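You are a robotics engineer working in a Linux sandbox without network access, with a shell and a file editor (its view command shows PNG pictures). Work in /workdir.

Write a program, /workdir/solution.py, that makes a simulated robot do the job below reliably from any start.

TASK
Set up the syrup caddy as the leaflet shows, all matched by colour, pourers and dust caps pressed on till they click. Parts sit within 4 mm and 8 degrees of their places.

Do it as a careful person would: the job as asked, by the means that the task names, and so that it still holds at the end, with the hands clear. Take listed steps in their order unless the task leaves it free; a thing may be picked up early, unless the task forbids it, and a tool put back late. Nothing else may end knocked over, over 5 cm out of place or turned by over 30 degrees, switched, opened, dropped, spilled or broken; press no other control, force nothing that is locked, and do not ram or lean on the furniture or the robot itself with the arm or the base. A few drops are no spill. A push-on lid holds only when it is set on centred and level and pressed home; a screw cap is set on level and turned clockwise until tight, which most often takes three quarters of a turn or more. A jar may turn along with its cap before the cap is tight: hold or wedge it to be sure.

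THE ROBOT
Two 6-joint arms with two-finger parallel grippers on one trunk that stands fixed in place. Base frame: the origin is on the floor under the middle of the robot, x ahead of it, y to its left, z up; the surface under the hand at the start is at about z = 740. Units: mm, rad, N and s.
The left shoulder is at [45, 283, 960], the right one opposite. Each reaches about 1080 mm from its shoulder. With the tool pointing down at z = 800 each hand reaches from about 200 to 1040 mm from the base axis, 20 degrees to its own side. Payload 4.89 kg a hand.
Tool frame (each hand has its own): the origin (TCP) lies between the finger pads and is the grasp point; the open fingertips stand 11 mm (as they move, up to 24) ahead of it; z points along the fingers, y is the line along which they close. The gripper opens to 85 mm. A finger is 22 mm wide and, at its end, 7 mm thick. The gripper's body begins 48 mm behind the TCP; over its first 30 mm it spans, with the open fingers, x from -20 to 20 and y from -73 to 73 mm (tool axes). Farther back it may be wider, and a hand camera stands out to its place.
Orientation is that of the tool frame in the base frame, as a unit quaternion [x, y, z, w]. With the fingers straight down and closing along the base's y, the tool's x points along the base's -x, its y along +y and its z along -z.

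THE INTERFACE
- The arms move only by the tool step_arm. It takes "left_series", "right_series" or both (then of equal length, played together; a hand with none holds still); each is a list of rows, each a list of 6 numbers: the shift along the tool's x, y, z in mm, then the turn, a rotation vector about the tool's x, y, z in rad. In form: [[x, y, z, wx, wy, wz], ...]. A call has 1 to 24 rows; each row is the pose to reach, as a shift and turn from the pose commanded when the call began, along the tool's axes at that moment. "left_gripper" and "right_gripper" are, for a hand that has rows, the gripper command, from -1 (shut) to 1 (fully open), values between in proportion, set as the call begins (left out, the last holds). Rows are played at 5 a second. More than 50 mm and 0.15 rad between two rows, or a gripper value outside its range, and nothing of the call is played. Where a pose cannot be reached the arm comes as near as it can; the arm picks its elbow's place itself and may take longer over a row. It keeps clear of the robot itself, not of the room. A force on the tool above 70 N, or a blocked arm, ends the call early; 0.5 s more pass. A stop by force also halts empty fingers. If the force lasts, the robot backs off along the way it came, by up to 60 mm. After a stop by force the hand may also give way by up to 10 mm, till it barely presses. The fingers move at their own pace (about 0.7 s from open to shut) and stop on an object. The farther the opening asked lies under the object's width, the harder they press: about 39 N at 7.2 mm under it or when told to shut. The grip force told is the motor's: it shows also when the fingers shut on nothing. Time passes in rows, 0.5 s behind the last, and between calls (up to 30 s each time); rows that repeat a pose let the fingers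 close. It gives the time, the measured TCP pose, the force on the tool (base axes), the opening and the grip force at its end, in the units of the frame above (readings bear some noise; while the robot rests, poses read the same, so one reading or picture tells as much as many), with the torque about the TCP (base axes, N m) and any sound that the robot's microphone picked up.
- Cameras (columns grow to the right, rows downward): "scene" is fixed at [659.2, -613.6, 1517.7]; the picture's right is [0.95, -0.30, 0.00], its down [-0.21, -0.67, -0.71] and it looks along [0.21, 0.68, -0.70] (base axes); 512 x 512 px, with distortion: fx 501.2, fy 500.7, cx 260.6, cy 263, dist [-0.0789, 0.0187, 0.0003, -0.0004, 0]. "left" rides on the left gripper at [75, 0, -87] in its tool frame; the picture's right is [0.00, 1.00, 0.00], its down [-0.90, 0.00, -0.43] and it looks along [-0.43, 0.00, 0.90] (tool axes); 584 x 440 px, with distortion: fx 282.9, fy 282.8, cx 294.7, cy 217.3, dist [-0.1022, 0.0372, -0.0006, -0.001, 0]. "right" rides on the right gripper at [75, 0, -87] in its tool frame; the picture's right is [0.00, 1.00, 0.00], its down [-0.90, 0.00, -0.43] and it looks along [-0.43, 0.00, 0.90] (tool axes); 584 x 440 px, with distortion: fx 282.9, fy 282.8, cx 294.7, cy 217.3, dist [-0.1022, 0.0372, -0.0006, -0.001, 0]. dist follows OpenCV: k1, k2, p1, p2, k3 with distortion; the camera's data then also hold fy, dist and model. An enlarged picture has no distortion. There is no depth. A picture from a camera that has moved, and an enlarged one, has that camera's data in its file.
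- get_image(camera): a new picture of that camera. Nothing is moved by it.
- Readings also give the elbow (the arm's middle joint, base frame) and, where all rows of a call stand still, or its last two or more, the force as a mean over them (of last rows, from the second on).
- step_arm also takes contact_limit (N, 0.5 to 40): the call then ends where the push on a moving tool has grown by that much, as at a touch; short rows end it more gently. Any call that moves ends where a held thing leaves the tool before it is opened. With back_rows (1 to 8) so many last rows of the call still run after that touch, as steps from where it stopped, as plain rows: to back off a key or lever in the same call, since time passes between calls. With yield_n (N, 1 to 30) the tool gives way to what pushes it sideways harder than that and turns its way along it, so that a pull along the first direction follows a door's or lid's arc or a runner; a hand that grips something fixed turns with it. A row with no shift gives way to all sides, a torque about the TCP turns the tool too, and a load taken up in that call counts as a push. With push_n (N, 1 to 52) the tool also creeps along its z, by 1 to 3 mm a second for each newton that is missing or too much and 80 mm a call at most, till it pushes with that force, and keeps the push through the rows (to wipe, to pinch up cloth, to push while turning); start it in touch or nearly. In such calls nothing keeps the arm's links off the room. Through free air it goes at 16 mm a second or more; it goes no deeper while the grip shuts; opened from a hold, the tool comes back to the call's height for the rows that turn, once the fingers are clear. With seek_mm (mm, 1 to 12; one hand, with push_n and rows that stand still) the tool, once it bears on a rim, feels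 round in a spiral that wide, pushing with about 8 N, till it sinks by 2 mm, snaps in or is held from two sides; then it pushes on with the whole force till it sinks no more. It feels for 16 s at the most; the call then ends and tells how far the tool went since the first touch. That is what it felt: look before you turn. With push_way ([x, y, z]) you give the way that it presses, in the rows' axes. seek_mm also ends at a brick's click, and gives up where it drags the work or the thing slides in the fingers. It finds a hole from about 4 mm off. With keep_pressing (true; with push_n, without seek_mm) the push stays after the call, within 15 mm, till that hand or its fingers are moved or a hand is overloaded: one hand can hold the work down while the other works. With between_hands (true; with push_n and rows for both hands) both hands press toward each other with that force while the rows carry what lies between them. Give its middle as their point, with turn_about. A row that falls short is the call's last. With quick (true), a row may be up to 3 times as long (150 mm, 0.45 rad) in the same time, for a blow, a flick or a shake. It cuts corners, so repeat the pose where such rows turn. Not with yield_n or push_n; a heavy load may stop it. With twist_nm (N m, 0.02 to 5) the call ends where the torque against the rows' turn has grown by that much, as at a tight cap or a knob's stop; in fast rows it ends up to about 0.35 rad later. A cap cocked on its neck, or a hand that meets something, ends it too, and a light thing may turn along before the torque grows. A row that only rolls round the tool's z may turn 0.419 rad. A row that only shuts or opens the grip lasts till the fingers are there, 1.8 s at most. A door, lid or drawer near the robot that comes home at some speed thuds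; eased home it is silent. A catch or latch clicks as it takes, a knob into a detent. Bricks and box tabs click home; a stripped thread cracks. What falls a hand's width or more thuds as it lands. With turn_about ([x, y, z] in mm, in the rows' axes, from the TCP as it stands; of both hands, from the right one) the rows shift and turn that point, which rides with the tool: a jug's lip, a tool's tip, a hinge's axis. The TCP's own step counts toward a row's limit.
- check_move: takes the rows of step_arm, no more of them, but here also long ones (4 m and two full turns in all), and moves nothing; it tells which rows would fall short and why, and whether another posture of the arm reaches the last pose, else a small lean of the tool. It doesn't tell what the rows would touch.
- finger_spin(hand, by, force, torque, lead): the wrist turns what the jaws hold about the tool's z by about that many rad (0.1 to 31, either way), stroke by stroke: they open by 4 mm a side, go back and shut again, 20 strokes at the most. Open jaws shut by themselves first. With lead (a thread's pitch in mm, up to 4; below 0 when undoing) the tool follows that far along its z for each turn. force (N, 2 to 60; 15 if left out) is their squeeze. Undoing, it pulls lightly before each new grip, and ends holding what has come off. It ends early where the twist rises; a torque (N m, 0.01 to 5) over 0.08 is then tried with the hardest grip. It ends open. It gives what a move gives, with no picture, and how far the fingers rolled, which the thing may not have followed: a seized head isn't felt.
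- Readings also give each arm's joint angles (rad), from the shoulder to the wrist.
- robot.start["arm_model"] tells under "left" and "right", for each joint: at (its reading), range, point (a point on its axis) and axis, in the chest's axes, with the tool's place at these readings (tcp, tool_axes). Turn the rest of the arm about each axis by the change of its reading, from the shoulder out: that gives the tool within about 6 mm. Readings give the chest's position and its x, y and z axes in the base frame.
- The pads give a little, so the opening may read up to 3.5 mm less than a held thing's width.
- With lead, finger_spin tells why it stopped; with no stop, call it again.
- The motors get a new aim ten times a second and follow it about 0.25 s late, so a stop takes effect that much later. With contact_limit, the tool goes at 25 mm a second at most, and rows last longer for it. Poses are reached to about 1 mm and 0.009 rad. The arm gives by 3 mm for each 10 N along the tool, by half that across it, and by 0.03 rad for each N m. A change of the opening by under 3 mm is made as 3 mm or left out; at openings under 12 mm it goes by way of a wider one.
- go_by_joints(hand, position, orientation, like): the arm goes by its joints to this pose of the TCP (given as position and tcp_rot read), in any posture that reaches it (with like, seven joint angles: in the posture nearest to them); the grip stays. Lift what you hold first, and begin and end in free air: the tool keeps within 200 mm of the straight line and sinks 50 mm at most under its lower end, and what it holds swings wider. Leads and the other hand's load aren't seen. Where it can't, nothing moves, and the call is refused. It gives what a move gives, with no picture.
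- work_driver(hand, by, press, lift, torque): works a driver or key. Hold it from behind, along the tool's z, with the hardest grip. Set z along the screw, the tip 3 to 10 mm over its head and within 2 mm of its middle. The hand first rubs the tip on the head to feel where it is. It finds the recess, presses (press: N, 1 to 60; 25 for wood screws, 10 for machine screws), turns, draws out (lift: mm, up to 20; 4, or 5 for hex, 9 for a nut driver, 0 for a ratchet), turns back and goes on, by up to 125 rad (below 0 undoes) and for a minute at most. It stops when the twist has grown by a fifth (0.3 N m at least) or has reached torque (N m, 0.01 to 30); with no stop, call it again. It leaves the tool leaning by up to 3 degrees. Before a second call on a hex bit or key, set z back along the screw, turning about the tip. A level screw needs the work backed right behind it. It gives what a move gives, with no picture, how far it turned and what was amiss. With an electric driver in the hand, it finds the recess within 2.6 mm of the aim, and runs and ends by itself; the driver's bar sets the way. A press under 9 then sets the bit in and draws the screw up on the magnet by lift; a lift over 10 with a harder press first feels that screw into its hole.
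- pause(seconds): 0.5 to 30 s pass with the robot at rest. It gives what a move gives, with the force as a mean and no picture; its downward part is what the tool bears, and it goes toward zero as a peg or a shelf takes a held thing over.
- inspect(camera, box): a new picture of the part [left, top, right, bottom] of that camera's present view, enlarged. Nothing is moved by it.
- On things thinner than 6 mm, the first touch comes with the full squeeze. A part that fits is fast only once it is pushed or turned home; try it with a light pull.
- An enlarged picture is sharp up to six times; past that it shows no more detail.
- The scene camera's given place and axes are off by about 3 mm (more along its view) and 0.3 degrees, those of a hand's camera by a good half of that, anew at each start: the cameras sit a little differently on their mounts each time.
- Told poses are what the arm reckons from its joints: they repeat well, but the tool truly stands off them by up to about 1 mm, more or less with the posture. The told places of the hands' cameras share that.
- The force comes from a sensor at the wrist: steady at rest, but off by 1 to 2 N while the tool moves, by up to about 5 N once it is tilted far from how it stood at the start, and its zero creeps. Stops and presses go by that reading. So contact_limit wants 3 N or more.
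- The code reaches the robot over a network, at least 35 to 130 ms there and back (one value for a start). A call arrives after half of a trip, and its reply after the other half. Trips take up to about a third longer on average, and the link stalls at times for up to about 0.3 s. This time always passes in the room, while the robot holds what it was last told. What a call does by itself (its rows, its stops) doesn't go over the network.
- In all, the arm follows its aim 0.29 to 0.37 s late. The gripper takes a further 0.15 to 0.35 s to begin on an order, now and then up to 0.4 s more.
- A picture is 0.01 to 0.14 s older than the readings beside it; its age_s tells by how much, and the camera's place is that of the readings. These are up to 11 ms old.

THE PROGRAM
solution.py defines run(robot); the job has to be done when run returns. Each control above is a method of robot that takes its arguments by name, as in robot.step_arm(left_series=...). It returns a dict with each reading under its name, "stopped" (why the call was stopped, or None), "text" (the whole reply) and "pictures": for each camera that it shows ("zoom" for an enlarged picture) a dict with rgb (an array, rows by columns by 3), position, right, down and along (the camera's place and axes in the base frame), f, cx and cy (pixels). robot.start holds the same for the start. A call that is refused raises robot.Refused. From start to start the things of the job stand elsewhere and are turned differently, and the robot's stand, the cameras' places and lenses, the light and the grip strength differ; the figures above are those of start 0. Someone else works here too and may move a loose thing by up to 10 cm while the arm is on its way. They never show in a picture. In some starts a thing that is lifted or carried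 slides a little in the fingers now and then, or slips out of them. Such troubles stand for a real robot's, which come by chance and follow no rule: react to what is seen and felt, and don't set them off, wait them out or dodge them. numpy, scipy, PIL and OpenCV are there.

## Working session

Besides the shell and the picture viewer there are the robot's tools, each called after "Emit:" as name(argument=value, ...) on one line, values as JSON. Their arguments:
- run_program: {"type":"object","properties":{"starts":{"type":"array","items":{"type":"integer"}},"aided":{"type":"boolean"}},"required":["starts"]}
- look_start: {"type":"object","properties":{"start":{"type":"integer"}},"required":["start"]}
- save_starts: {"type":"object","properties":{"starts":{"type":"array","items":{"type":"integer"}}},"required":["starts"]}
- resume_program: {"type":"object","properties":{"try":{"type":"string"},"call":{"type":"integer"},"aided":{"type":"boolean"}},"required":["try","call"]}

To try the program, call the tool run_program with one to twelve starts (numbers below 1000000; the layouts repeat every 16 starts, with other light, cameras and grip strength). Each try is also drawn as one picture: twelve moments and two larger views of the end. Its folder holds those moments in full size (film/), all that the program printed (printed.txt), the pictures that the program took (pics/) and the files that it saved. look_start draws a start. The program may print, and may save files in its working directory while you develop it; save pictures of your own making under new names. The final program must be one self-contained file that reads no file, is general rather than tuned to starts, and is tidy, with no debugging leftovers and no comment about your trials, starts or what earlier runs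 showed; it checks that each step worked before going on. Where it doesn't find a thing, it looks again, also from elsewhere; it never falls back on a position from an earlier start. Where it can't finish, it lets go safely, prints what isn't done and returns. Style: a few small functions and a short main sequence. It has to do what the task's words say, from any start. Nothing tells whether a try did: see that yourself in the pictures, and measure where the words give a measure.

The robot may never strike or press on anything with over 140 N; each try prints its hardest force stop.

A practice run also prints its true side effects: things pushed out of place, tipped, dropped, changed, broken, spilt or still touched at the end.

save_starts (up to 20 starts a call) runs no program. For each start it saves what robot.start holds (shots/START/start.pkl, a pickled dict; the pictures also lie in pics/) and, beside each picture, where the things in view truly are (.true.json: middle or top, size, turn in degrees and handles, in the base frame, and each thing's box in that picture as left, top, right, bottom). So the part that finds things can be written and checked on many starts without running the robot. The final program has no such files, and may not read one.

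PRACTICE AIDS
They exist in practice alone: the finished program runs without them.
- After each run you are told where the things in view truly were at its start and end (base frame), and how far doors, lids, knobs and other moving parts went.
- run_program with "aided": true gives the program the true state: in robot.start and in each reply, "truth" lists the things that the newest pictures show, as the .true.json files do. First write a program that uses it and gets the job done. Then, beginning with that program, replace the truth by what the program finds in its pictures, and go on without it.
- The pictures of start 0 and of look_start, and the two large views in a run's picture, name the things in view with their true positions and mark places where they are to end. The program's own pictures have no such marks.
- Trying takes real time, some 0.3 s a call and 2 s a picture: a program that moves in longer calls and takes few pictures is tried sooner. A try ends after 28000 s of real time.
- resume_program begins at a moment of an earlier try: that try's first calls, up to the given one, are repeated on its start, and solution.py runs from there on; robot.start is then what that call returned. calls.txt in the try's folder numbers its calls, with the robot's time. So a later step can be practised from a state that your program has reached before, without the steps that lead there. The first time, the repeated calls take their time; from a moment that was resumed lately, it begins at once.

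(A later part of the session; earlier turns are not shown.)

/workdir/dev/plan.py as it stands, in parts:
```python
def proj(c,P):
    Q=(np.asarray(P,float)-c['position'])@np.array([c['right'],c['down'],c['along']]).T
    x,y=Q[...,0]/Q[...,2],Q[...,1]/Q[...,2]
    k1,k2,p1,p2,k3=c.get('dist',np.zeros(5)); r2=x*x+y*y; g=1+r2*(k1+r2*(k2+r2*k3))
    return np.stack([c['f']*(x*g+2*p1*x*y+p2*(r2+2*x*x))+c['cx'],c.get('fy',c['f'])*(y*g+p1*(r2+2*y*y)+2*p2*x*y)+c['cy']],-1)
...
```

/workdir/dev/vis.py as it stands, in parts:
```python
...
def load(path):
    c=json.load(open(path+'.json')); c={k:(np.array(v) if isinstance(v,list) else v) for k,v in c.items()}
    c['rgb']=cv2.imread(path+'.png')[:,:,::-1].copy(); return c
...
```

```bash
mkdir -p /workdir/src; cd /workdir/src; cat > a_head.py <<'EOF'
"""Sets up the syrup caddy: bottles into their wells, then pourers, then dust caps.

Units are mm, N and degrees. A pose is a place p and a matrix R of axes in the base frame.
Every part is round: its p is the middle of its foot and its z axis runs from foot to top.
"""
from dataclasses import dataclass
from itertools import permutations, product

import cv2
import numpy as np
from scipy.optimize import least_squares, minimize
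from scipy.spatial.transform import Rotation

UP = np.array([0.0, 0.0, 1.0])
TABLE = 740.0
HUES = {"purple": (248, 300), "red": (335, 375), "blue": (206, 244), "yellow": (37, 66)}

# The caddy's own frame lies in its top; x points from the colour tags to the wells.
CADDY_HALF, CADDY_HEIGHT = (46.0, 165.0), 34.0
WELL_ROW, WELL_X, WELL_RADIUS, WELL_DEPTH = (120.0, 40.0, -40.0, -120.0), 6.0, 27.5, 24.0
TAG_X, TAG_HALF = -34.0, (6.5, 26.0)
LABEL_HEIGHTS, LABEL_HALF_ANGLE = (46.0, 66.0), 70.0


@dataclass(eq=False)
class Kind:
    name: str
    profile: list   # (radius, height) from foot to top
    coloured: list  # the part of the profile that has the syrup's colour
    rims: list      # sharp circles
    width: float    # across the place where it is gripped
    opening: float  # of the fingers on their way there
    grip: float     # height of the pads' lowest corner
    seat: float     # height of its foot over the foot of what it goes on
    entry: float    # how far it slides in till it sits

    @property
    def height(self):
        return self.profile[-1][1]

    @property
    def radius(self):
        return max(r for r, _ in self.profile)


BOTTLE_PROFILE = [(24.5, 0), (26, 2), (26, 80), (25.2, 85), (23, 89), (13, 100), (13, 111.9), (14.1, 112), (14.1, 118)]
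CAP_PROFILE = [(11.4, 0), (11.4, 2.5), (9.5, 4.5), (9.2, 33.2), (7.1, 37), (0.1, 38)]
POURER_PROFILE = [(7, 0), (8.3, 3.5), (8.8, 15.9), (15, 16), (15, 29), (14, 30), (6, 30.1), (5.4, 45), (4, 60)]
BOTTLE = Kind("bottle", BOTTLE_PROFILE, BOTTLE_PROFILE, [(14.1, 118), (10, 118)], 28, 50, 102, 0, WELL_DEPTH)
POURER = Kind("pourer", POURER_PROFILE, POURER_PROFILE[3:6], [(4, 60), (2.8, 60)], 30, 44, 18, 102, 16)
CAP = Kind("dust cap", CAP_PROFILE, CAP_PROFILE, [(7.1, 37)], 19, 38, 8, 30, 30)


# ---------------------------------------------------------------- geometry

def unit(v):
    return v / np.maximum(np.linalg.norm(v, axis=-1, keepdims=True), 1e-9)


def turned(vector):
    """The rotation about this vector by its length."""
    return Rotation.from_rotvec(vector, degrees=True).as_matrix()


def heading_of(v):
    return np.degrees(np.arctan2(v[1], v[0]))


def level(heading):
    return turned(heading * UP)[:, 0]


def wrap(angle):
    return (angle + 180) % 360 - 180


def circle(radius, centre, count):
    """Points and tangents of a level circle."""
    a = np.linspace(0, 2 * np.pi, count, endpoint=False)
    spoke = np.stack([np.cos(a), np.sin(a), 0 * a], 1)
    return np.hstack([centre + radius * spoke, np.cross(UP, spoke)])


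def rectangle(centre, half):
    """Points and tangents of a level rectangle, away from its corners."""
    rows = [(side * half[0], y, 0, 0, 1, 0) for side in (-1, 1) for y in np.arange(3 - half[1], half[1] - 2, 4)]
    rows += [(x, side * half[1], 0, 1, 0, 0) for side in (-1, 1) for x in np.arange(3 - half[0], half[0] - 2, 3)]
    return np.array(rows) + np.r_[centre, 0, 0, 0]


def inside(kind, points, margin=0.0):
    """Which points, given in the part's own frame, lie within it."""
    r, h = np.array(kind.profile).T
    return np.hypot(points[..., 0], points[..., 1]) < np.interp(points[..., 2], h, r + margin, left=-1, right=-1)


def part_edges(kind, eye):
    """Points and tangents of the outline and rims that an eye sees, all in the part's own frame."""
    rows = []
    view = heading_of(eye)
    slopes = list(zip(kind.profile, kind.profile[1:]))
    for (r0, h0), (r1, h1) in slopes:
        limb = (r0 + (r1 - r0) / (h1 - h0) * (eye[2] - h0)) / max(np.hypot(*eye[:2]), 1e-6)
        for side in (-1, 1) if abs(limb) < 1 else ():
            spoke = level(view + side * np.degrees(np.arccos(limb)))
            rows += [np.r_[np.interp(h, (h0, h1), (r0, r1)) * spoke + h * UP, unit((r1 - r0) * spoke + (h1 - h0) * UP)]
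                     for h in np.arange(h0 + 1, h1, 2.5)]
    rows = [np.reshape(rows, (-1, 6))]
    for r, h in kind.profile:
        ring = circle(r, h * UP, int(16 + 2.5 * r))
        ray = unit(eye - ring[:, :3])[:, None] * np.array([-1.5, -3, -6])[:, None]
        if (r, h) not in kind.rims and r > 1:
            rows.append(ring[~inside(kind, ring[:, None, :3] + ray).any(1)])
    rows = np.vstack(rows + [circle(r, h * UP, 48) for r, h in kind.rims])
    ray = unit(eye - rows[:, :3])[:, None] * np.geomspace(1.5, 130, 24)[:, None]
    return rows[~inside(kind, rows[:, None, :3] + ray, -0.05).any(1)]


def caddy_edges(_eye):
    rows = [rectangle((0, 0, 0), CADDY_HALF)]
    rows += [circle(WELL_RADIUS, np.array([WELL_X, y, 0]), 40) for y in WELL_ROW]
    rows += [rectangle((TAG_X, y, 0.5), TAG_HALF) for y in WELL_ROW]
    return np.vstack(rows)


EOF
cat > b_view.py <<'EOF'
# ---------------------------------------------------------------- pictures

class View:
    """A picture with its camera. mount is the camera's measured offset from its told place."""

    def __init__(self, picture, mount=np.zeros(6), covered=None):
        told = np.array([picture["right"], picture["down"], picture["along"]], float).T
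        self.p = np.array(picture["position"], float) + told @ mount[:3]
        self.R = Rotation.from_matrix(told).as_matrix() @ turned(mount[3:])
        self.f = picture["f"]
        self.lens = np.array([[self.f, 0, picture["cx"]], [0, picture.get("fy", self.f), picture["cy"]], [0, 0, 1]])
        self.dist = np.array(picture.get("dist", np.zeros(5)), float)
        self.rgb = np.asarray(picture["rgb"], np.float32)
        self.size = np.array(self.rgb.shape[1::-1])
        self.free = np.ones(self.rgb.shape[:2], np.uint8)
        for solid in covered or ():
            cv2.fillConvexPoly(self.free, cv2.convexHull(np.int32(self.project(solid))), 0)
        soft = cv2.GaussianBlur(16 * np.sqrt(self.rgb), (0, 0), 1.0)
        gx, gy = (cv2.Sobel(soft, -1, dx, 1 - dx, scale=1 / 8) for dx in (1, 0))
        self.tensor = np.dstack([(gx * gx).mean(2), (gx * gy).mean(2), (gy * gy).mean(2)])

    def project(self, points):
        q = (points - self.p) @ self.R
        x, y = np.moveaxis(np.clip(q[..., :2] / np.maximum(q[..., 2:], 1), -2, 2), -1, 0)
        k1, k2, p1, p2, k3 = self.dist
        r2 = x * x + y * y
        gain = 1 + r2 * (k1 + r2 * (k2 + r2 * k3))
        bent = np.stack([x * gain + 2 * p1 * x * y + p2 * (r2 + 2 * x * x),
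                         y * gain + 2 * p2 * x * y + p1 * (r2 + 2 * y * y)], -1)
        return bent * np.diag(self.lens)[:2] + self.lens[:2, 2]

    def on_plane(self, pixels, z):
        """Where the rays through these pixels meet the level plane at height z."""
        flat = cv2.undistortPoints(np.reshape(pixels, (-1, 1, 2)).astype(float), self.lens, self.dist)[:, 0]
        rays = np.c_[flat, np.ones(len(flat))] @ self.R.T
        return self.p + rays * (z - self.p[2]) / np.minimum(rays[:, 2:], -1e-3)

    def scale(self, point):
        """Pixels to the millimetre at this point."""
        return self.f / max((point - self.p) @ self.R[:, 2], 1)

    def sees(self, points):
        pixels = self.project(points)
        return (read(self.free, pixels) > 0) & (pixels > 3).all(-1) & (pixels < self.size - 4).all(-1)

    def edge_strength(self, pixels, normals):
        xx, xy, yy = np.moveaxis(read(self.tensor, pixels), -1, 0)
        nx, ny = normals[:, :1], normals[:, 1:]
        across, along = xx * nx * nx + 2 * xy * nx * ny + yy * ny * ny, xx * ny * ny - 2 * xy * nx * ny + yy * nx * nx
        return np.sqrt(np.maximum(across - 3 * along, 0))


def read(image, pixels):
    """The image's values at an array of pixels."""
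    grid = np.float32(pixels).reshape(len(pixels), -1, 2)
    return cv2.remap(image, grid, None, cv2.INTER_LINEAR).reshape(pixels.shape[:-1] + image.shape[2:])


def match_edges(view, edges, pose, reach, together):
    """Pairs the model's edges with the picture's, within reach mm: all by one shift, or each by its own."""
    p, R = pose
    rows = edges((view.p - p) @ R)
    rows = rows[view.sees(p + rows[:, :3] @ R.T)]
    if len(rows) < 12:
        return np.zeros((0, 3)), np.zeros((0, 2)), np.zeros((0, 2)), np.zeros(0)
    points = p + rows[:, :3] @ R.T
    pixels = view.project(points)
    normals = unit(view.project(points + 0.1 * rows[:, 3:] @ R.T) - pixels) @ [[0, 1], [-1, 0]]
    span = max(reach * view.scale(points.mean(0)), 1.5)
    if together:
        steps = np.linspace(-span, span, 2 * int(min(span, 30)) + 1)
        shifts = np.array(list(product(steps, steps)))
        strength = view.edge_strength(pixels[:, None] + shifts, normals)
        shift = shifts[(strength / (strength + 4)).sum(0).argmax()]
        return rows[:, :3], pixels + shift, normals, np.ones(len(rows))
    steps = np.linspace(-span - 0.25, span + 0.25, 8 * int(span) + 5)
    strength = view.edge_strength(pixels[:, None] + steps[:, None] * normals[:, None], normals)
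    peaks = (strength[:, 1:-1] > strength[:, :-2]) & (strength[:, 1:-1] >= strength[:, 2:])
    merit = peaks * strength[:, 1:-1]
    best = (merit * np.exp(-(steps[1:-1] / span) ** 2)).argmax(1)
    weights = np.clip((merit[np.arange(len(rows)), best] - 1) / 3, 0, 1)
    return rows[:, :3], pixels + steps[best + 1, None] * normals, normals, weights


def fit_edges(views, edges, place, spread, reaches):
    """Finds the offsets x, each of about its spread, for which the pose place(x, view) fits the pictures.

    Also gives the share of the model's edges that the pictures bear out.
    """
    def misses(x):
        poses = [place(x, view) for view in views]
        return np.concatenate([((view.project(p + local @ R.T) - found) * normals).sum(1)
                               for view, (p, R), (local, found, normals, _) in zip(views, poses, pairs)])

    x = np.zeros(len(spread))
    for count, reach in enumerate(reaches):
        pairs = [match_edges(view, edges, place(x, view), reach, count == 0) for view in views]
        weights = np.concatenate([pair[3] for pair in pairs])
        if not len(weights):
            return x, 0.0
        trust = np.sqrt(weights)
        for _ in range(3 if count else 1):
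            x = least_squares(lambda x: np.r_[misses(x) * trust, x / spread], x, method="lm", max_nfev=40).x
            trust = np.sqrt(weights / (1 + (misses(x) / 0.8) ** 2))
    return x, float(np.mean((np.abs(misses(x)) < 1.3) & (weights > 0.2)))


def fit_pose(views, edges, pose, spread, reaches, pivot=0.0, axes=np.eye(3)):
    """Refines a pose by shifts and turns along the given axes, turning about the point pivot mm up its own z."""
    def place(x, _view=None):
        R = turned(axes @ x[3:]) @ pose[1]
        return pose[0] + axes @ x[:3] + pivot * (pose[1][:, 2] - R[:, 2]), R

    x, share = fit_edges(views, edges, place, np.maximum(spread, 1e-3), reaches)
    return place(x), share


def fit_mount(views, caddy):
    """The offset of a hand's camera on its mount, and the caddy's pose, from several views of the caddy."""
    def place(x, view):
        back = view.R @ turned(-x[7:]) @ view.R.T
        return view.p + back @ (caddy[0] + x[:3] - view.p - view.R @ x[4:7]), back @ turned(x[3] * UP) @ caddy[1]

    x, share = fit_edges(views, caddy_edges, place, np.array([20, 20, 0.05, 5, 2, 2, 2, 0.2, 0.2, 0.2]), (12, 4, 2, 1, 1))
    return x[4:], (caddy[0] + x[:3], turned(x[3] * UP) @ caddy[1]), share


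EOF
cd ../dev; cat > t1.py <<'EOF'
import pickle,time,sys
exec(open('../src/a_head.py').read()+open('../src/b_view.py').read())
np.set_printoptions(precision=2,suppress=True,linewidth=200)
def box(x,y0,y1,z0,z1): return np.array(list(product((-x,x),(y0,y1),(z0,z1))),float)
def cover(e):
    w=e['w']/2;tip=np.sqrt(57.5**2-(w-5.5)**2)-33
    B=[box(12,s*(w+1),s*(w+14),-30,tip+1) for s in(-1,1)]+[box(15,s*(w+1),s*(w+34),-50,tip-40) for s in(-1,1)]+[box(21,-75,75,-78,-48)]
    return [e['p']+b@e['R'].T for b in B]
def caddy(e):
    t=e['T']['marble syrup caddy'];return np.array(t['centre'])+17*UP,turned((t['yaw']+90)*UP)
if __name__=='__main__':
  M={}
  for i in (1,2,3,5,6,7):
    L=pickle.load(open(f'../runs/010_start{i}/log.pkl','rb'))
    for side in('left','right'):
        E=[e for e in L if e['side']==side and e['tag'][0] in('cal','survey')]
        t=time.time();V=[View(e['pic'],covered=cover(e)) for e in E];c=caddy(E[0])
        m,c2,sh=fit_mount(V,(c[0]+[3,-3,0],c[1]));M[i,side]=m
        s=''
        for e in E:
            (p,R),q=fit_pose([View(e['pic'],m,cover(e))],caddy_edges,c2,[10,10,10,0,0,5],(4,2,1));s+=' %s %.2f'%(p-c2[0],q)
        print(i,side[0],m,c2[0]-c[0],'%.2f %.2f'%(heading_of(c2[1][:,0])-heading_of(c[1][:,0]),sh),s,'%.1f'%(time.time()-t))
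  pickle.dump(M,open('mounts.pkl','wb'))
EOF
python3 t1.py
```

```text
1 l [-0.56 -0.73  0.03 -0.18 -0.1  -0.02] [-0.09  0.48 -0.01] 0.58 0.95  [-0.3   0.05  0.28] 0.96 [ 0.17  0.01 -0.33] 0.90 [-0.28 -0.1   0.16] 0.96 [-0.1  -0.09  0.24] 0.97 0.4
1 r [ 0.    1.78 -2.08 -0.25  0.23  0.12] [-0.43 -0.58 -0.  ] 0.53 0.96  [ 0.08  0.16 -0.2 ] 0.99 [ 0.05 -0.08 -0.09] 0.91 [-0.09  0.08  0.05] 0.99 0.3
2 l [ 0.18 -2.03 -1.31 -0.02  0.04 -0.15] [0.39 0.45 0.03] 0.48 0.98  [-0.1   0.   -0.25] 0.98 [ 0.01  0.11 -0.14] 0.97 [-0.66  0.22  0.77] 0.99 [ 0.03 -0.2  -0.13] 1.00 0.4
2 r [ 0.48 -1.37  2.04  0.01 -0.11  0.21] [ 1.17 -0.92 -0.01] 0.35 0.96  [-0.5  -0.62  0.63] 0.98 [ 0.1   0.01 -0.07] 0.89 [-1.14  0.31  0.74] 1.00 0.3
3 l [ 0.41 -1.15 -0.43  0.01 -0.05  0.06] [-0.62  0.56 -0.  ] -0.31 0.96  [ 0.11 -0.07 -0.27] 0.98 [-0.02 -0.08  0.06] 0.88 [-0.06  0.19  0.04] 0.98 [-0.2  -0.05  0.25] 1.00 0.4
3 r [-0.31  0.13  0.22  0.16 -0.28  0.18] [ 0.65  0.28 -0.01] -0.37 0.96  [-0.06 -0.12 -0.04] 0.99 [ 0.17  0.12 -0.2 ] 0.89 [-0.73 -0.04  0.46] 0.99 0.3
5 l [ 0.28 -0.36 -0.71  0.21 -0.14 -0.17] [ 0.24 -0.57 -0.02] -0.52 0.99  [ 0.06 -0.05 -0.18] 0.99 [ 0.07  0.06 -0.05] 1.00 [ 0.   -0.17 -0.05] 1.00 [-0.28 -0.01  0.35] 1.00 0.4
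5 r [-0.1   1.2  -1.44 -0.09 -0.15 -0.01] [ 1.12  0.   -0.01] -0.43 0.99  [-0.1  -0.22  0.17] 0.99 [ 0.1  -0.11 -0.19] 1.00 [-0.71  0.21  0.4 ] 0.99 0.3
6 l [ 2.59 -2.11 -0.67 -0.1   0.02  0.05] [ 1.02 -1.55  0.03] 0.16 0.96  [ 0.24  0.09 -0.86] 0.96 [-0.04  0.16  0.11] 0.91 [-0.34  0.06  0.59] 0.99 [ 0.2  -0.3  -0.42] 1.00 0.4
6 r [ 0.08 -0.37 -0.03 -0.28  0.2  -0.01] [ 1.75 -1.   -0.02] 0.33 0.97  [-0.15 -0.15  0.36] 0.99 [ 0.18  0.01 -0.45] 0.92 [-1.05  0.07  0.6 ] 0.99 0.3
7 l [-0.24 -0.2  -2.34 -0.14  0.12 -0.03] [-0.03  0.61 -0.03] 0.23 0.99  [-0.43  0.07  0.51] 0.99 [ 0.17 -0.16 -0.26] 0.99 [-0.38  0.03  0.03] 0.97 [-0.18 -0.01  0.39] 0.99 0.4
7 r [ 0.19 -0.38 -2.69 -0.    0.09  0.1 ] [ 0.57 -1.2  -0.01] 0.10 0.97  [-0.36 -0.25  0.45] 0.95 [ 0.12  0.15 -0.28] 1.00 [-0.69 -0.34  0.38] 0.96 0.3
```

```bash
cd /workdir; ls; ls dev src runs; cat src/a_head.py; cat src/b_view.py
```

```text
dev
pics
runs
shots
solution.py
src
start0
dev:
base.py
e1.py
e2.py
e3.py
e4.py
mont.py
mounts.pkl
plan.py
showlog.py
simplan.py
t1.py
vis.py

runs:
002_start1
003_start0
004_start0
005_start0
006_start0
007_start0
008_start0
008_start5
009_start4
010_start1
010_start2
010_start3
010_start5
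010_start6
010_start7

src:
a_head.py
b_view.py
"""Sets up the syrup caddy: bottles into their wells, then pourers, then dust caps.

Units are mm, N and degrees. A pose is a place p and a matrix R of axes in the base frame.
Every part is round: its p is the middle of its foot and its z axis runs from foot to top.
"""
from dataclasses import dataclass
from itertools import permutations, product

import cv2
import numpy as np
from scipy.optimize import least_squares, minimize
from scipy.spatial.transform import Rotation

UP = np.array([0.0, 0.0, 1.0])
TABLE = 740.0
HUES = {"purple": (248, 300), "red": (335, 375), "blue": (206, 244), "yellow": (37, 66)}

# The caddy's own frame lies in its top; x points from the colour tags to the wells.
CADDY_HALF, CADDY_HEIGHT = (46.0, 165.0), 34.0
WELL_ROW, WELL_X, WELL_RADIUS, WELL_DEPTH = (120.0, 40.0, -40.0, -120.0), 6.0, 27.5, 24.0
TAG_X, TAG_HALF = -34.0, (6.5, 26.0)
LABEL_HEIGHTS, LABEL_HALF_ANGLE = (46.0, 66.0), 70.0


@dataclass(eq=False)
class Kind:
    name: str
    profile: list   # (radius, height) from foot to top
    coloured: list  # the part of the profile that has the syrup's colour
    rims: list      # sharp circles
    width: float    # across the place where it is gripped
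    opening: float  # of the fingers on their way there
    grip: float     # height of the pads' lowest corner
    seat: float     # height of its foot over the foot of what it goes on
    entry: float    # how far it slides in till it sits

    @property
    def height(self):
        return self.profile[-1][1]

    @property
    def radius(self):
        return max(r for r, _ in self.profile)


BOTTLE_PROFILE = [(24.5, 0), (26, 2), (26, 80), (25.2, 85), (23, 89), (13, 100), (13, 111.9), (14.1, 112), (14.1, 118)]
CAP_PROFILE = [(11.4, 0), (11.4, 2.5), (9.5, 4.5), (9.2, 33.2), (7.1, 37), (0.1, 38)]
POURER_PROFILE = [(7, 0), (8.3, 3.5), (8.8, 15.9), (15, 16), (15, 29), (14, 30), (6, 30.1), (5.4, 45), (4, 60)]
BOTTLE = Kind("bottle", BOTTLE_PROFILE, BOTTLE_PROFILE, [(14.1, 118), (10, 118)], 28, 50, 102, 0, WELL_DEPTH)
POURER = Kind("pourer", POURER_PROFILE, POURER_PROFILE[3:6], [(4, 60), (2.8, 60)], 30, 44, 18, 102, 16)
CAP = Kind("dust cap", CAP_PROFILE, CAP_PROFILE, [(7.1, 37)], 19, 38, 8, 30, 30)


# ---------------------------------------------------------------- geometry

def unit(v):
    return v / np.maximum(np.linalg.norm(v, axis=-1, keepdims=True), 1e-9)


def turned(vector):
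    """The rotation about this vector by its length."""
    return Rotation.from_rotvec(vector, degrees=True).as_matrix()


def heading_of(v):
    return np.degrees(np.arctan2(v[1], v[0]))


def level(heading):
    return turned(heading * UP)[:, 0]


def wrap(angle):
    return (angle + 180) % 360 - 180


def circle(radius, centre, count):
    """Points and tangents of a level circle."""
    a = np.linspace(0, 2 * np.pi, count, endpoint=False)
    spoke = np.stack([np.cos(a), np.sin(a), 0 * a], 1)
    return np.hstack([centre + radius * spoke, np.cross(UP, spoke)])


def rectangle(centre, half):
    """Points and tangents of a level rectangle, away from its corners."""
    rows = [(side * half[0], y, 0, 0, 1, 0) for side in (-1, 1) for y in np.arange(3 - half[1], half[1] - 2, 4)]
    rows += [(x, side * half[1], 0, 1, 0, 0) for side in (-1, 1) for x in np.arange(3 - half[0], half[0] - 2, 3)]
    return np.array(rows) + np.r_[centre, 0, 0, 0]


def inside(kind, points, margin=0.0):
    """Which points, given in the part's own frame, lie within it."""
    r, h = np.array(kind.profile).T
    return np.hypot(points[..., 0], points[..., 1]) < np.interp(points[..., 2], h, r + margin, left=-1, right=-1)


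def part_edges(kind, eye):
    """Points and tangents of the outline and rims that an eye sees, all in the part's own frame."""
    rows = []
    view = heading_of(eye)
    slopes = list(zip(kind.profile, kind.profile[1:]))
    for (r0, h0), (r1, h1) in slopes:
        limb = (r0 + (r1 - r0) / (h1 - h0) * (eye[2] - h0)) / max(np.hypot(*eye[:2]), 1e-6)
        for side in (-1, 1) if abs(limb) < 1 else ():
            spoke = level(view + side * np.degrees(np.arccos(limb)))
            rows += [np.r_[np.interp(h, (h0, h1), (r0, r1)) * spoke + h * UP, unit((r1 - r0) * spoke + (h1 - h0) * UP)]
                     for h in np.arange(h0 + 1, h1, 2.5)]
    rows = [np.reshape(rows, (-1, 6))]
    for r, h in kind.profile:
        ring = circle(r, h * UP, int(16 + 2.5 * r))
        ray = unit(eye - ring[:, :3])[:, None] * np.array([-1.5, -3, -6])[:, None]
        if (r, h) not in kind.rims and r > 1:
            rows.append(ring[~inside(kind, ring[:, None, :3] + ray).any(1)])
    rows = np.vstack(rows + [circle(r, h * UP, 48) for r, h in kind.rims])
    ray = unit(eye - rows[:, :3])[:, None] * np.geomspace(1.5, 130, 24)[:, None]
    return rows[~inside(kind, rows[:, None, :3] + ray, -0.05).any(1)]


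def caddy_edges(_eye):
    rows = [rectangle((0, 0, 0), CADDY_HALF)]
    rows += [circle(WELL_RADIUS, np.array([WELL_X, y, 0]), 40) for y in WELL_ROW]
    rows += [rectangle((TAG_X, y, 0.5), TAG_HALF) for y in WELL_ROW]
    return np.vstack(rows)


# ---------------------------------------------------------------- pictures

class View:
    """A picture with its camera. mount is the camera's measured offset from its told place."""

    def __init__(self, picture, mount=np.zeros(6), covered=None):
        told = np.array([picture["right"], picture["down"], picture["along"]], float).T
        self.p = np.array(picture["position"], float) + told @ mount[:3]
        self.R = Rotation.from_matrix(told).as_matrix() @ turned(mount[3:])
        self.f = picture["f"]
        self.lens = np.array([[self.f, 0, picture["cx"]], [0, picture.get("fy", self.f), picture["cy"]], [0, 0, 1]])
        self.dist = np.array(picture.get("dist", np.zeros(5)), float)
        self.rgb = np.asarray(picture["rgb"], np.float32)
        self.size = np.array(self.rgb.shape[1::-1])
        self.free = np.ones(self.rgb.shape[:2], np.uint8)
        for solid in covered or ():
            cv2.fillConvexPoly(self.free, cv2.convexHull(np.int32(self.project(solid))), 0)
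        soft = cv2.GaussianBlur(16 * np.sqrt(self.rgb), (0, 0), 1.0)
        gx, gy = (cv2.Sobel(soft, -1, dx, 1 - dx, scale=1 / 8) for dx in (1, 0))
        self.tensor = np.dstack([(gx * gx).mean(2), (gx * gy).mean(2), (gy * gy).mean(2)])

    def project(self, points):
        q = (points - self.p) @ self.R
        x, y = np.moveaxis(np.clip(q[..., :2] / np.maximum(q[..., 2:], 1), -2, 2), -1, 0)
        k1, k2, p1, p2, k3 = self.dist
        r2 = x * x + y * y
        gain = 1 + r2 * (k1 + r2 * (k2 + r2 * k3))
        bent = np.stack([x * gain + 2 * p1 * x * y + p2 * (r2 + 2 * x * x),
                         y * gain + 2 * p2 * x * y + p1 * (r2 + 2 * y * y)], -1)
        return bent * np.diag(self.lens)[:2] + self.lens[:2, 2]

    def on_plane(self, pixels, z):
        """Where the rays through these pixels meet the level plane at height z."""
        flat = cv2.undistortPoints(np.reshape(pixels, (-1, 1, 2)).astype(float), self.lens, self.dist)[:, 0]
        rays = np.c_[flat, np.ones(len(flat))] @ self.R.T
        return self.p + rays * (z - self.p[2]) / np.minimum(rays[:, 2:], -1e-3)

    def scale(self, point):
        """Pixels to the millimetre at this point."""
        return self.f / max((point - self.p) @ self.R[:, 2], 1)

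    def sees(self, points):
        pixels = self.project(points)
        return (read(self.free, pixels) > 0) & (pixels > 3).all(-1) & (pixels < self.size - 4).all(-1)

    def edge_strength(self, pixels, normals):
        xx, xy, yy = np.moveaxis(read(self.tensor, pixels), -1, 0)
        nx, ny = normals[:, :1], normals[:, 1:]
        across, along = xx * nx * nx + 2 * xy * nx * ny + yy * ny * ny, xx * ny * ny - 2 * xy * nx * ny + yy * nx * nx
        return np.sqrt(np.maximum(across - 3 * along, 0))


def read(image, pixels):
    """The image's values at an array of pixels."""
    grid = np.float32(pixels).reshape(len(pixels), -1, 2)
    return cv2.remap(image, grid, None, cv2.INTER_LINEAR).reshape(pixels.shape[:-1] + image.shape[2:])


def match_edges(view, edges, pose, reach, together):
    """Pairs the model's edges with the picture's, within reach mm: all by one shift, or each by its own."""
    p, R = pose
    rows = edges((view.p - p) @ R)
    rows = rows[view.sees(p + rows[:, :3] @ R.T)]
    if len(rows) < 12:
        return np.zeros((0, 3)), np.zeros((0, 2)), np.zeros((0, 2)), np.zeros(0)
    points = p + rows[:, :3] @ R.T
    pixels = view.project(points)
    normals = unit(view.project(points + 0.1 * rows[:, 3:] @ R.T) - pixels) @ [[0, 1], [-1, 0]]
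    span = max(reach * view.scale(points.mean(0)), 1.5)
    if together:
        steps = np.linspace(-span, span, 2 * int(min(span, 30)) + 1)
        shifts = np.array(list(product(steps, steps)))
        strength = view.edge_strength(pixels[:, None] + shifts, normals)
        shift = shifts[(strength / (strength + 4)).sum(0).argmax()]
        return rows[:, :3], pixels + shift, normals, np.ones(len(rows))
    steps = np.linspace(-span - 0.25, span + 0.25, 8 * int(span) + 5)
    strength = view.edge_strength(pixels[:, None] + steps[:, None] * normals[:, None], normals)
    peaks = (strength[:, 1:-1] > strength[:, :-2]) & (strength[:, 1:-1] >= strength[:, 2:])
    merit = peaks * strength[:, 1:-1]
    best = (merit * np.exp(-(steps[1:-1] / span) ** 2)).argmax(1)
    weights = np.clip((merit[np.arange(len(rows)), best] - 1) / 3, 0, 1)
    return rows[:, :3], pixels + steps[best + 1, None] * normals, normals, weights


def fit_edges(views, edges, place, spread, reaches):
    """Finds the offsets x, each of about its spread, for which the pose place(x, view) fits the pictures.

    Also gives the share of the model's edges that the pictures bear out.
    """
    def misses(x):
        poses = [place(x, view) for view in views]
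        return np.concatenate([((view.project(p + local @ R.T) - found) * normals).sum(1)
                               for view, (p, R), (local, found, normals, _) in zip(views, poses, pairs)])

    x = np.zeros(len(spread))
    for count, reach in enumerate(reaches):
        pairs = [match_edges(view, edges, place(x, view), reach, count == 0) for view in views]
        weights = np.concatenate([pair[3] for pair in pairs])
        if not len(weights):
            return x, 0.0
        trust = np.sqrt(weights)
        for _ in range(3 if count else 1):
            x = least_squares(lambda x: np.r_[misses(x) * trust, x / spread], x, method="lm", max_nfev=40).x
            trust = np.sqrt(weights / (1 + (misses(x) / 0.8) ** 2))
    return x, float(np.mean((np.abs(misses(x)) < 1.3) & (weights > 0.2)))


def fit_pose(views, edges, pose, spread, reaches, pivot=0.0, axes=np.eye(3)):
    """Refines a pose by shifts and turns along the given axes, turning about the point pivot mm up its own z."""
    def place(x, _view=None):
        R = turned(axes @ x[3:]) @ pose[1]
        return pose[0] + axes @ x[:3] + pivot * (pose[1][:, 2] - R[:, 2]), R

    x, share = fit_edges(views, edges, place, np.maximum(spread, 1e-3), reaches)
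    return place(x), share


def fit_mount(views, caddy):
    """The offset of a hand's camera on its mount, and the caddy's pose, from several views of the caddy."""
    def place(x, view):
        back = view.R @ turned(-x[7:]) @ view.R.T
        return view.p + back @ (caddy[0] + x[:3] - view.p - view.R @ x[4:7]), back @ turned(x[3] * UP) @ caddy[1]

    x, share = fit_edges(views, caddy_edges, place, np.array([20, 20, 0.05, 5, 2, 2, 2, 0.2, 0.2, 0.2]), (12, 4, 2, 1, 1))
    return x[4:], (caddy[0] + x[:3], turned(x[3] * UP) @ caddy[1]), share
```

```bash
cd /workdir; cat dev/base.py; cat dev/plan.py; cat dev/e3.py
```

```text
import numpy as np, cv2, pickle, time
from scipy.spatial.transform import Rotation as Rot
np.set_printoptions(precision=2,suppress=True,linewidth=200)
UP=np.array([0,0,1.])
def att(az,tilt):
    return Rot.from_euler('ZY',[az,-tilt],degrees=True).as_matrix()@np.diag([1.,-1,-1])
def joints(side,p,R):
    s=1 if side=='left' else -1
    w=p-242*R[:,2]-np.array([60,420*s,960])
    b=np.arctan2(w[1],w[0])+s*np.arcsin(134/np.hypot(w[0],w[1]))
    n=np.array([-np.sin(b),np.cos(b),0])
    a=np.cross(R[:,2],n); a/=np.linalg.norm(a)
    D=np.linalg.norm(w-100*a+s*134*n)
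    roll=np.degrees(np.arctan2(-a@R[:,1]*-s*-1,a@R[:,0]))
    return np.degrees(b),D,roll
class Arm:
    def __init__(s,robot,side,r): s.robot=robot;s.side=side;s.note(r)
    def note(s,r):
        s.r=r
        s.p=np.array(r[s.side+'_position']);s.R=Rot.from_quat(r[s.side+'_tcp_rot']).as_matrix()
        s.f=np.array(r[s.side+'_ft_force']);s.w=r[s.side+'_grip_width']
        return r
    def play(s,poses,width=None,**kw):
        rows=[[float(v) for v in np.r_[s.R.T@(p-s.p),Rot.from_matrix(s.R.T@R).as_rotvec()]] for p,R in poses]
        kw[s.side+'_series']=rows
        if width is not None: kw[s.side+'_gripper']=float(width/42.5-1)
        return s.note(s.robot.step_arm(**kw))
    def go(s,p,R=None,step=40,width=None,**kw):
        p=np.array(p,float); R=s.R if R is None else R
        while True:
            rv=Rot.from_matrix(s.R.T@R).as_rotvec()
            n=int(max(np.linalg.norm(p-s.p)/step,np.linalg.norm(rv)/0.13))+1
            poses=[(s.p+(p-s.p)*k/n,s.R@Rot.from_rotvec(rv*k/n).as_matrix()) for k in range(1,n+1)]
            r=s.play((poses+poses[-1:])[:24],width,**kw)
            if n<=24 or r['stopped']: return r
    def grip(s,w): return s.play([(s.p,s.R)]*2,w)
    def show(s,t=''):
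        r=s.r
        print(t,s.side,'p',s.p,'f',s.f,'tq',r[s.side+'_ft_torque'],'w',s.w,r[s.side+'_finger_force'],'q',r[s.side+'_joint angles'],'stop',r['stopped'],{k:v for k,v in r.items() if not k.startswith(('left_','right_','chest','pictures','text','truth','stopped','arm_model'))})
def truth(r,T):
    for t in r.get('truth',{}).get('things',[]) if isinstance(r.get('truth'),dict) else r.get('truth',[]): T[t['name']]=t
    return T
def proj(c,P):
    Q=(np.asarray(P,float)-c['position'])@np.array([c['right'],c['down'],c['along']]).T
    x,y=Q[...,0]/Q[...,2],Q[...,1]/Q[...,2]
    k1,k2,p1,p2,k3=c.get('dist',np.zeros(5)); r2=x*x+y*y; g=1+r2*(k1+r2*(k2+r2*k3))
    return np.stack([c['f']*(x*g+2*p1*x*y+p2*(r2+2*x*x))+c['cx'],c.get('fy',c['f'])*(y*g+p1*(r2+2*y*y)+2*p2*x*y)+c['cy']],-1)
K={'bottle':dict(w=28,open=50,corner=102,h=118,cyl=[(26,88),(14,118)]),
   'pourer':dict(w=30,open=44,corner=18,h=60,cyl=[(15,30),(5,60)]),
   'cap':dict(w=19,open=38,corner=8,h=38,cyl=[(10,38)])}
NAME={'bottle':'syrup bottle','pourer':'pourer','cap':'dust cap'}
def tip(w): return np.sqrt(57.5**2-(w/2-5.5)**2)-33
def tcp_for(kind,base,R):
    k=K[kind]; return base+k['corner']*UP-R@[-11,0,tip(k['w'])]
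def hull(w):
    rows=[(11,w/2,w/2+8,tip(w)),(11,w/2,w/2+12,10),(13,w/2,w/2+17,-3),(14,w/2,w/2+26,-14),(16,w/2,w/2+33,-25),(20,w/2,w/2+38,-38),(20,0,70,-50),(20,0,73,-65),(38,0,45,-80),(42,0,45,-110),(42,0,45,-140),(45,0,45,-180),(50,0,50,-240)]
    return np.array([(x,s*y,z) for a,y0,y1,z in rows for x in(-a,a) for s in(-1,1) for y in np.linspace(y0,y1,5)])
def margins(side,p,R):
    s=1 if side=='left' else -1
    w=p-242*R[:,2]-np.array([60,420*s,960])
    b=np.arctan2(w[1],w[0])+s*np.arcsin(134/np.hypot(w[0],w[1]))
    n=np.array([-np.sin(b),np.cos(b),0])
    a=np.cross(R[:,2],n); a/=np.linalg.norm(a)
    return 817-np.linalg.norm(w-100*a+s*134*n), np.degrees(np.arctan2(s*a@R[:,1],a@R[:,0])), s*np.degrees(b)
def ease(side,kind,base,az,tilt,obs):
    R=att(az,tilt);p=tcp_for(kind,base,R)
    slack,roll,swing=margins(side,p,R); slack=min(slack,margins(side,np.r_[p[:2],1030 if kind=='bottle' else 980],R)[0]+5)
    P=p+hull(K[kind]['open'])@R.T
    gap=np.maximum(np.linalg.norm(P[:,None,:2]-obs[:,:2],axis=2)-obs[:,2],P[:,2:]-obs[:,3]).min()
    return min(slack/30,(roll-6)/8,gap/12,(13-swing)/6,1)-0.002*abs(tilt-40)-0.002*abs(roll-20)
def plan(sides,kind,src,dst,obs,turn=None):
    best=(-9,)
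    for side in sides:
        azs=np.arange(-21,100,3.)*(1 if side=='left' else -1)
        for tilt in (28,34,40,46,52):
            a=np.array([ease(side,kind,src,z,tilt,obs) for z in azs]);b=np.array([ease(side,kind,dst,z,tilt,obs) for z in azs])
            S=np.minimum(a[:,None],b)+0.05*(a[:,None]+b)
            if turn is not None: S=np.minimum(S,0.8)+0.05*S-0.03*np.abs(azs-azs[:,None]-turn)-5*(S<0.4)
            i,j=np.unravel_index(S.argmax(),S.shape)
            if S[i,j]>best[0]: best=(S[i,j],side,tilt,azs[i],azs[j],a[i],b[j])
    return best
import json
LOG=[];GONE=set()
T={}
def base(kind,col):
    t=T[col+' '+NAME[kind]]; return np.array(t['centre'])-[0,0,K[kind]['h']/2]
def well(col):
    t=T['marble syrup caddy'];a=np.radians(t['yaw']);k=['purple','red','blue','yellow'].index(col)
    return np.array(t['centre'])*[1,1,0]+(k-1.5)*80*np.array([np.cos(a),np.sin(a),0])+6*np.array([-np.sin(a),np.cos(a),0])+[0,0,750]
def obstacles(kind,col):
    return np.array([[*base(k,c)[:2],r,base(k,c)[2]+h] for k in K for c in['purple','red','blue','yellow'] if c+' '+NAME[k] in T and (k,c)!=(kind,col) for r,h in K[k]['cyl']])
def snap(robot,A,tag,P=None,half=50):
    r=robot.get_image(camera=A.side);truth(r,T);c=r['pictures'][A.side];z=None
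    if P is not None:
        u,v=proj(c,P); z=robot.inspect(camera=A.side,box=[int(u-half*1.32),int(v-half),int(u+half*1.32),int(v+half)])['pictures']['zoom']
    LOG.append(dict(tag=tag,side=A.side,p=A.p,R=A.R,w=A.w,pic=c,zoom=z,T=dict(T)))
def brief(A,t):
    r=A.r; print('  ',t,A.p,'f',A.f,'w',A.w,(r['stopped'] or '')[:110],{k:v for k,v in r.items() if not k.startswith(('left','right','chest','pictures','text','truth','stopped','arm_model','time','hardest','stops so'))})
def carry(robot,H,kind,col,target,pl,press):
    T0=dict(T)
    print(kind,col,pl[1:3],np.array([pl[0],*pl[3:]]))
    _,side,tilt,a1,a2=pl[:5];A=H[side];R1=att(a1,tilt);R2=att(a2,tilt)
    O=H['left' if side=='right' else 'right'];s=1 if O.side=='left' else -1
    if np.linalg.norm(O.p-[560,400*s,1060])>20: O.go([560,400*s,1060],att(40*s,40))
    p=tcp_for(kind,base(kind,col),R1)
    A.go(np.r_[p[:2],960],R1,width=K[kind]['open'])
    A.go(p+70*UP)
    b=base(kind,col);snap(robot,A,('hover',kind,col),b+K[kind]['h']*UP*.8)
    if np.linalg.norm(b-base(kind,col))>3: print('MOVED',b,base(kind,col))
    p=tcp_for(kind,base(kind,col),R1)
    A.go(p+30*UP);A.go(p,contact_limit=5);brief(A,'down')
    A.grip(0);brief(A,'grip')
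    A.go(A.p+25*UP,step=6);brief(A,'lift')
    zt=1000 if kind=='bottle' else 975
    if not A.r['stopped']: A.go(np.r_[A.p[:2],zt],step=25);brief(A,'up')
    q=tcp_for(kind,target(),R2)
    back=-70*np.array([np.cos(np.radians(a2)),np.sin(np.radians(a2)),0])
    if not A.r['stopped']: A.go(np.r_[q[:2],zt]+back,R2,step=25);brief(A,'over')
    A.play([(A.p,A.R)]*2)
    snap(robot,A,('held',kind,col),A.p+A.R@[-11,0,24]+12*UP)
    t=T[col+' '+NAME[kind]];print('   in hand',base(kind,col)-(A.p-tcp_for(kind,np.zeros(3),A.R)),t['tilt'])
    if A.w<12 or 'left the' in (A.r['stopped'] or ''):
        for i in range(2): robot.pause(seconds=2)
        truth(robot.get_image(camera='scene'),T);print('LOST',T[col+' '+NAME[kind]])
        A.go(np.r_[A.p[:2],1020],width=85);snap(robot,A,('lost',kind,col));print(T[col+' '+NAME[kind]]);GONE.add(col);return
    snap(robot,A,('target',kind,col),target()+{'bottle':26,'pourer':16,'cap':30}[kind]*UP)
    q=target()+A.p-base(kind,col)
    A.go(np.r_[q[:2],zt],R2);A.go(q+38*UP,R2);snap(robot,A,('last',kind,col));print('   in hand',base(kind,col)-(A.p-tcp_for(kind,np.zeros(3),A.R)),T[col+' '+NAME[kind]]['tilt'])
    A.go(q-1.5*UP,R2,step=4,contact_limit=5);brief(A,'set');print('    above',A.p-q)
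    if (A.p-q)[2]>(4 if not press else 12):
        A.play([(A.p,A.R)]*4,push_n=9,seek_mm=4,push_way=[float(v) for v in A.R.T@-UP]);brief(A,'seek');print('    above',A.p-q)
    if press:
        p0=A.p
        for n in (24,34,44):
            A.play([(A.p,A.R)]*10,push_n=n,push_way=[float(v) for v in A.R.T@-UP]);brief(A,'push %d'%n)
            if 'snap' in A.r.get('heard',''): break
        A.play([(A.p,A.R)]*2);brief(A,'rest')
    A.grip(K[kind]['open']);A.go(A.p+20*UP,step=10);A.go(np.r_[A.p[:2],975])
    snap(robot,A,('after',kind,col));t=T[col+' '+NAME[kind]];print('    ->',base(kind,col)-target(),t['yaw'],t['tilt'])
    for n in T0:
        if n!=col+' '+NAME[kind] and np.abs(np.array(T0[n]['centre'])-T[n]['centre']).max()>3: print('MOVED',n,T0[n]['centre'],T[n]['centre'])
def run(robot):
    truth(robot.start,T)
    H={s:Arm(robot,s,robot.start) for s in('left','right')}
    try:
        for s,A in zip((1,-1),H.values()):
            if abs(A.p[1])>400: A.go([A.p[0],250*s,1060])
            A.go([560,300*s,1060],att(40*s,40));snap(robot,A,('home',))
            A.go([640,130*s,1060],att(-3*s,40));snap(robot,A,('survey',))
            c=np.array(T['marble syrup caddy']['centre'])+17*UP
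            for az,tilt,dist in((5*s,30,310),(5*s,70,380),(50*s,45,330)):
                if s<0: az+=8
                R=att(az,tilt);an=np.radians(25.5-12);p=c-dist*R@[-np.sin(an),0,np.cos(an)]-R@[75,0,-87]
                print('cal',p,np.array(margins(A.side,p,R)))
                if margins(A.side,p,R)[0]>10: A.go(p,R);snap(robot,A,('cal',))
            A.go([560,400*s,1060],att(40*s,40))
        truth(robot.get_image(camera='scene'),T)
        for col in['purple','red','blue','yellow']:
            turn=T['marble syrup caddy']['yaw']-T[col+' syrup bottle']['yaw'];print('turn',turn)
            carry(robot,H,'bottle',col,lambda:well(col),plan(['left'],'bottle',base('bottle',col),well(col),obstacles('bottle',col),turn),False)
        for kind,order in(('pourer',['red','yellow','purple','blue']),('cap',['purple','red','blue','yellow'])):
            for col in order:
                if col in GONE: continue
                tg=(lambda:base('bottle',col)+102*UP) if kind=='pourer' else (lambda:base('pourer',col)+30*UP)
                obs=obstacles(kind,col);pl=plan(H,kind,base(kind,col),tg(),obs)
                if pl[0]<0.45:
                    G=np.array([(x,y,740.) for x in range(720,861,20) for y in range(-200,101,20)])
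                    ob=np.vstack([obs,[[*well(c)[:2],60,0] for c in['purple','red','blue','yellow']]])
                    spot=G[(np.minimum((np.linalg.norm(G[:,None,:2]-ob[:,:2],axis=2)-ob[:,2]).min(1),70)-0.03*np.abs(G[:,1])).argmax()]
                    carry(robot,H,kind,col,lambda:spot,plan(['right'],kind,base(kind,col),spot,obs),False)
                    pl=plan(['left'],kind,base(kind,col),tg(),obs)
                if col not in GONE: carry(robot,H,kind,col,tg,pl,True)
    except StopIteration: pass
    finally: pickle.dump(LOG,open('log.pkl','wb'))
```

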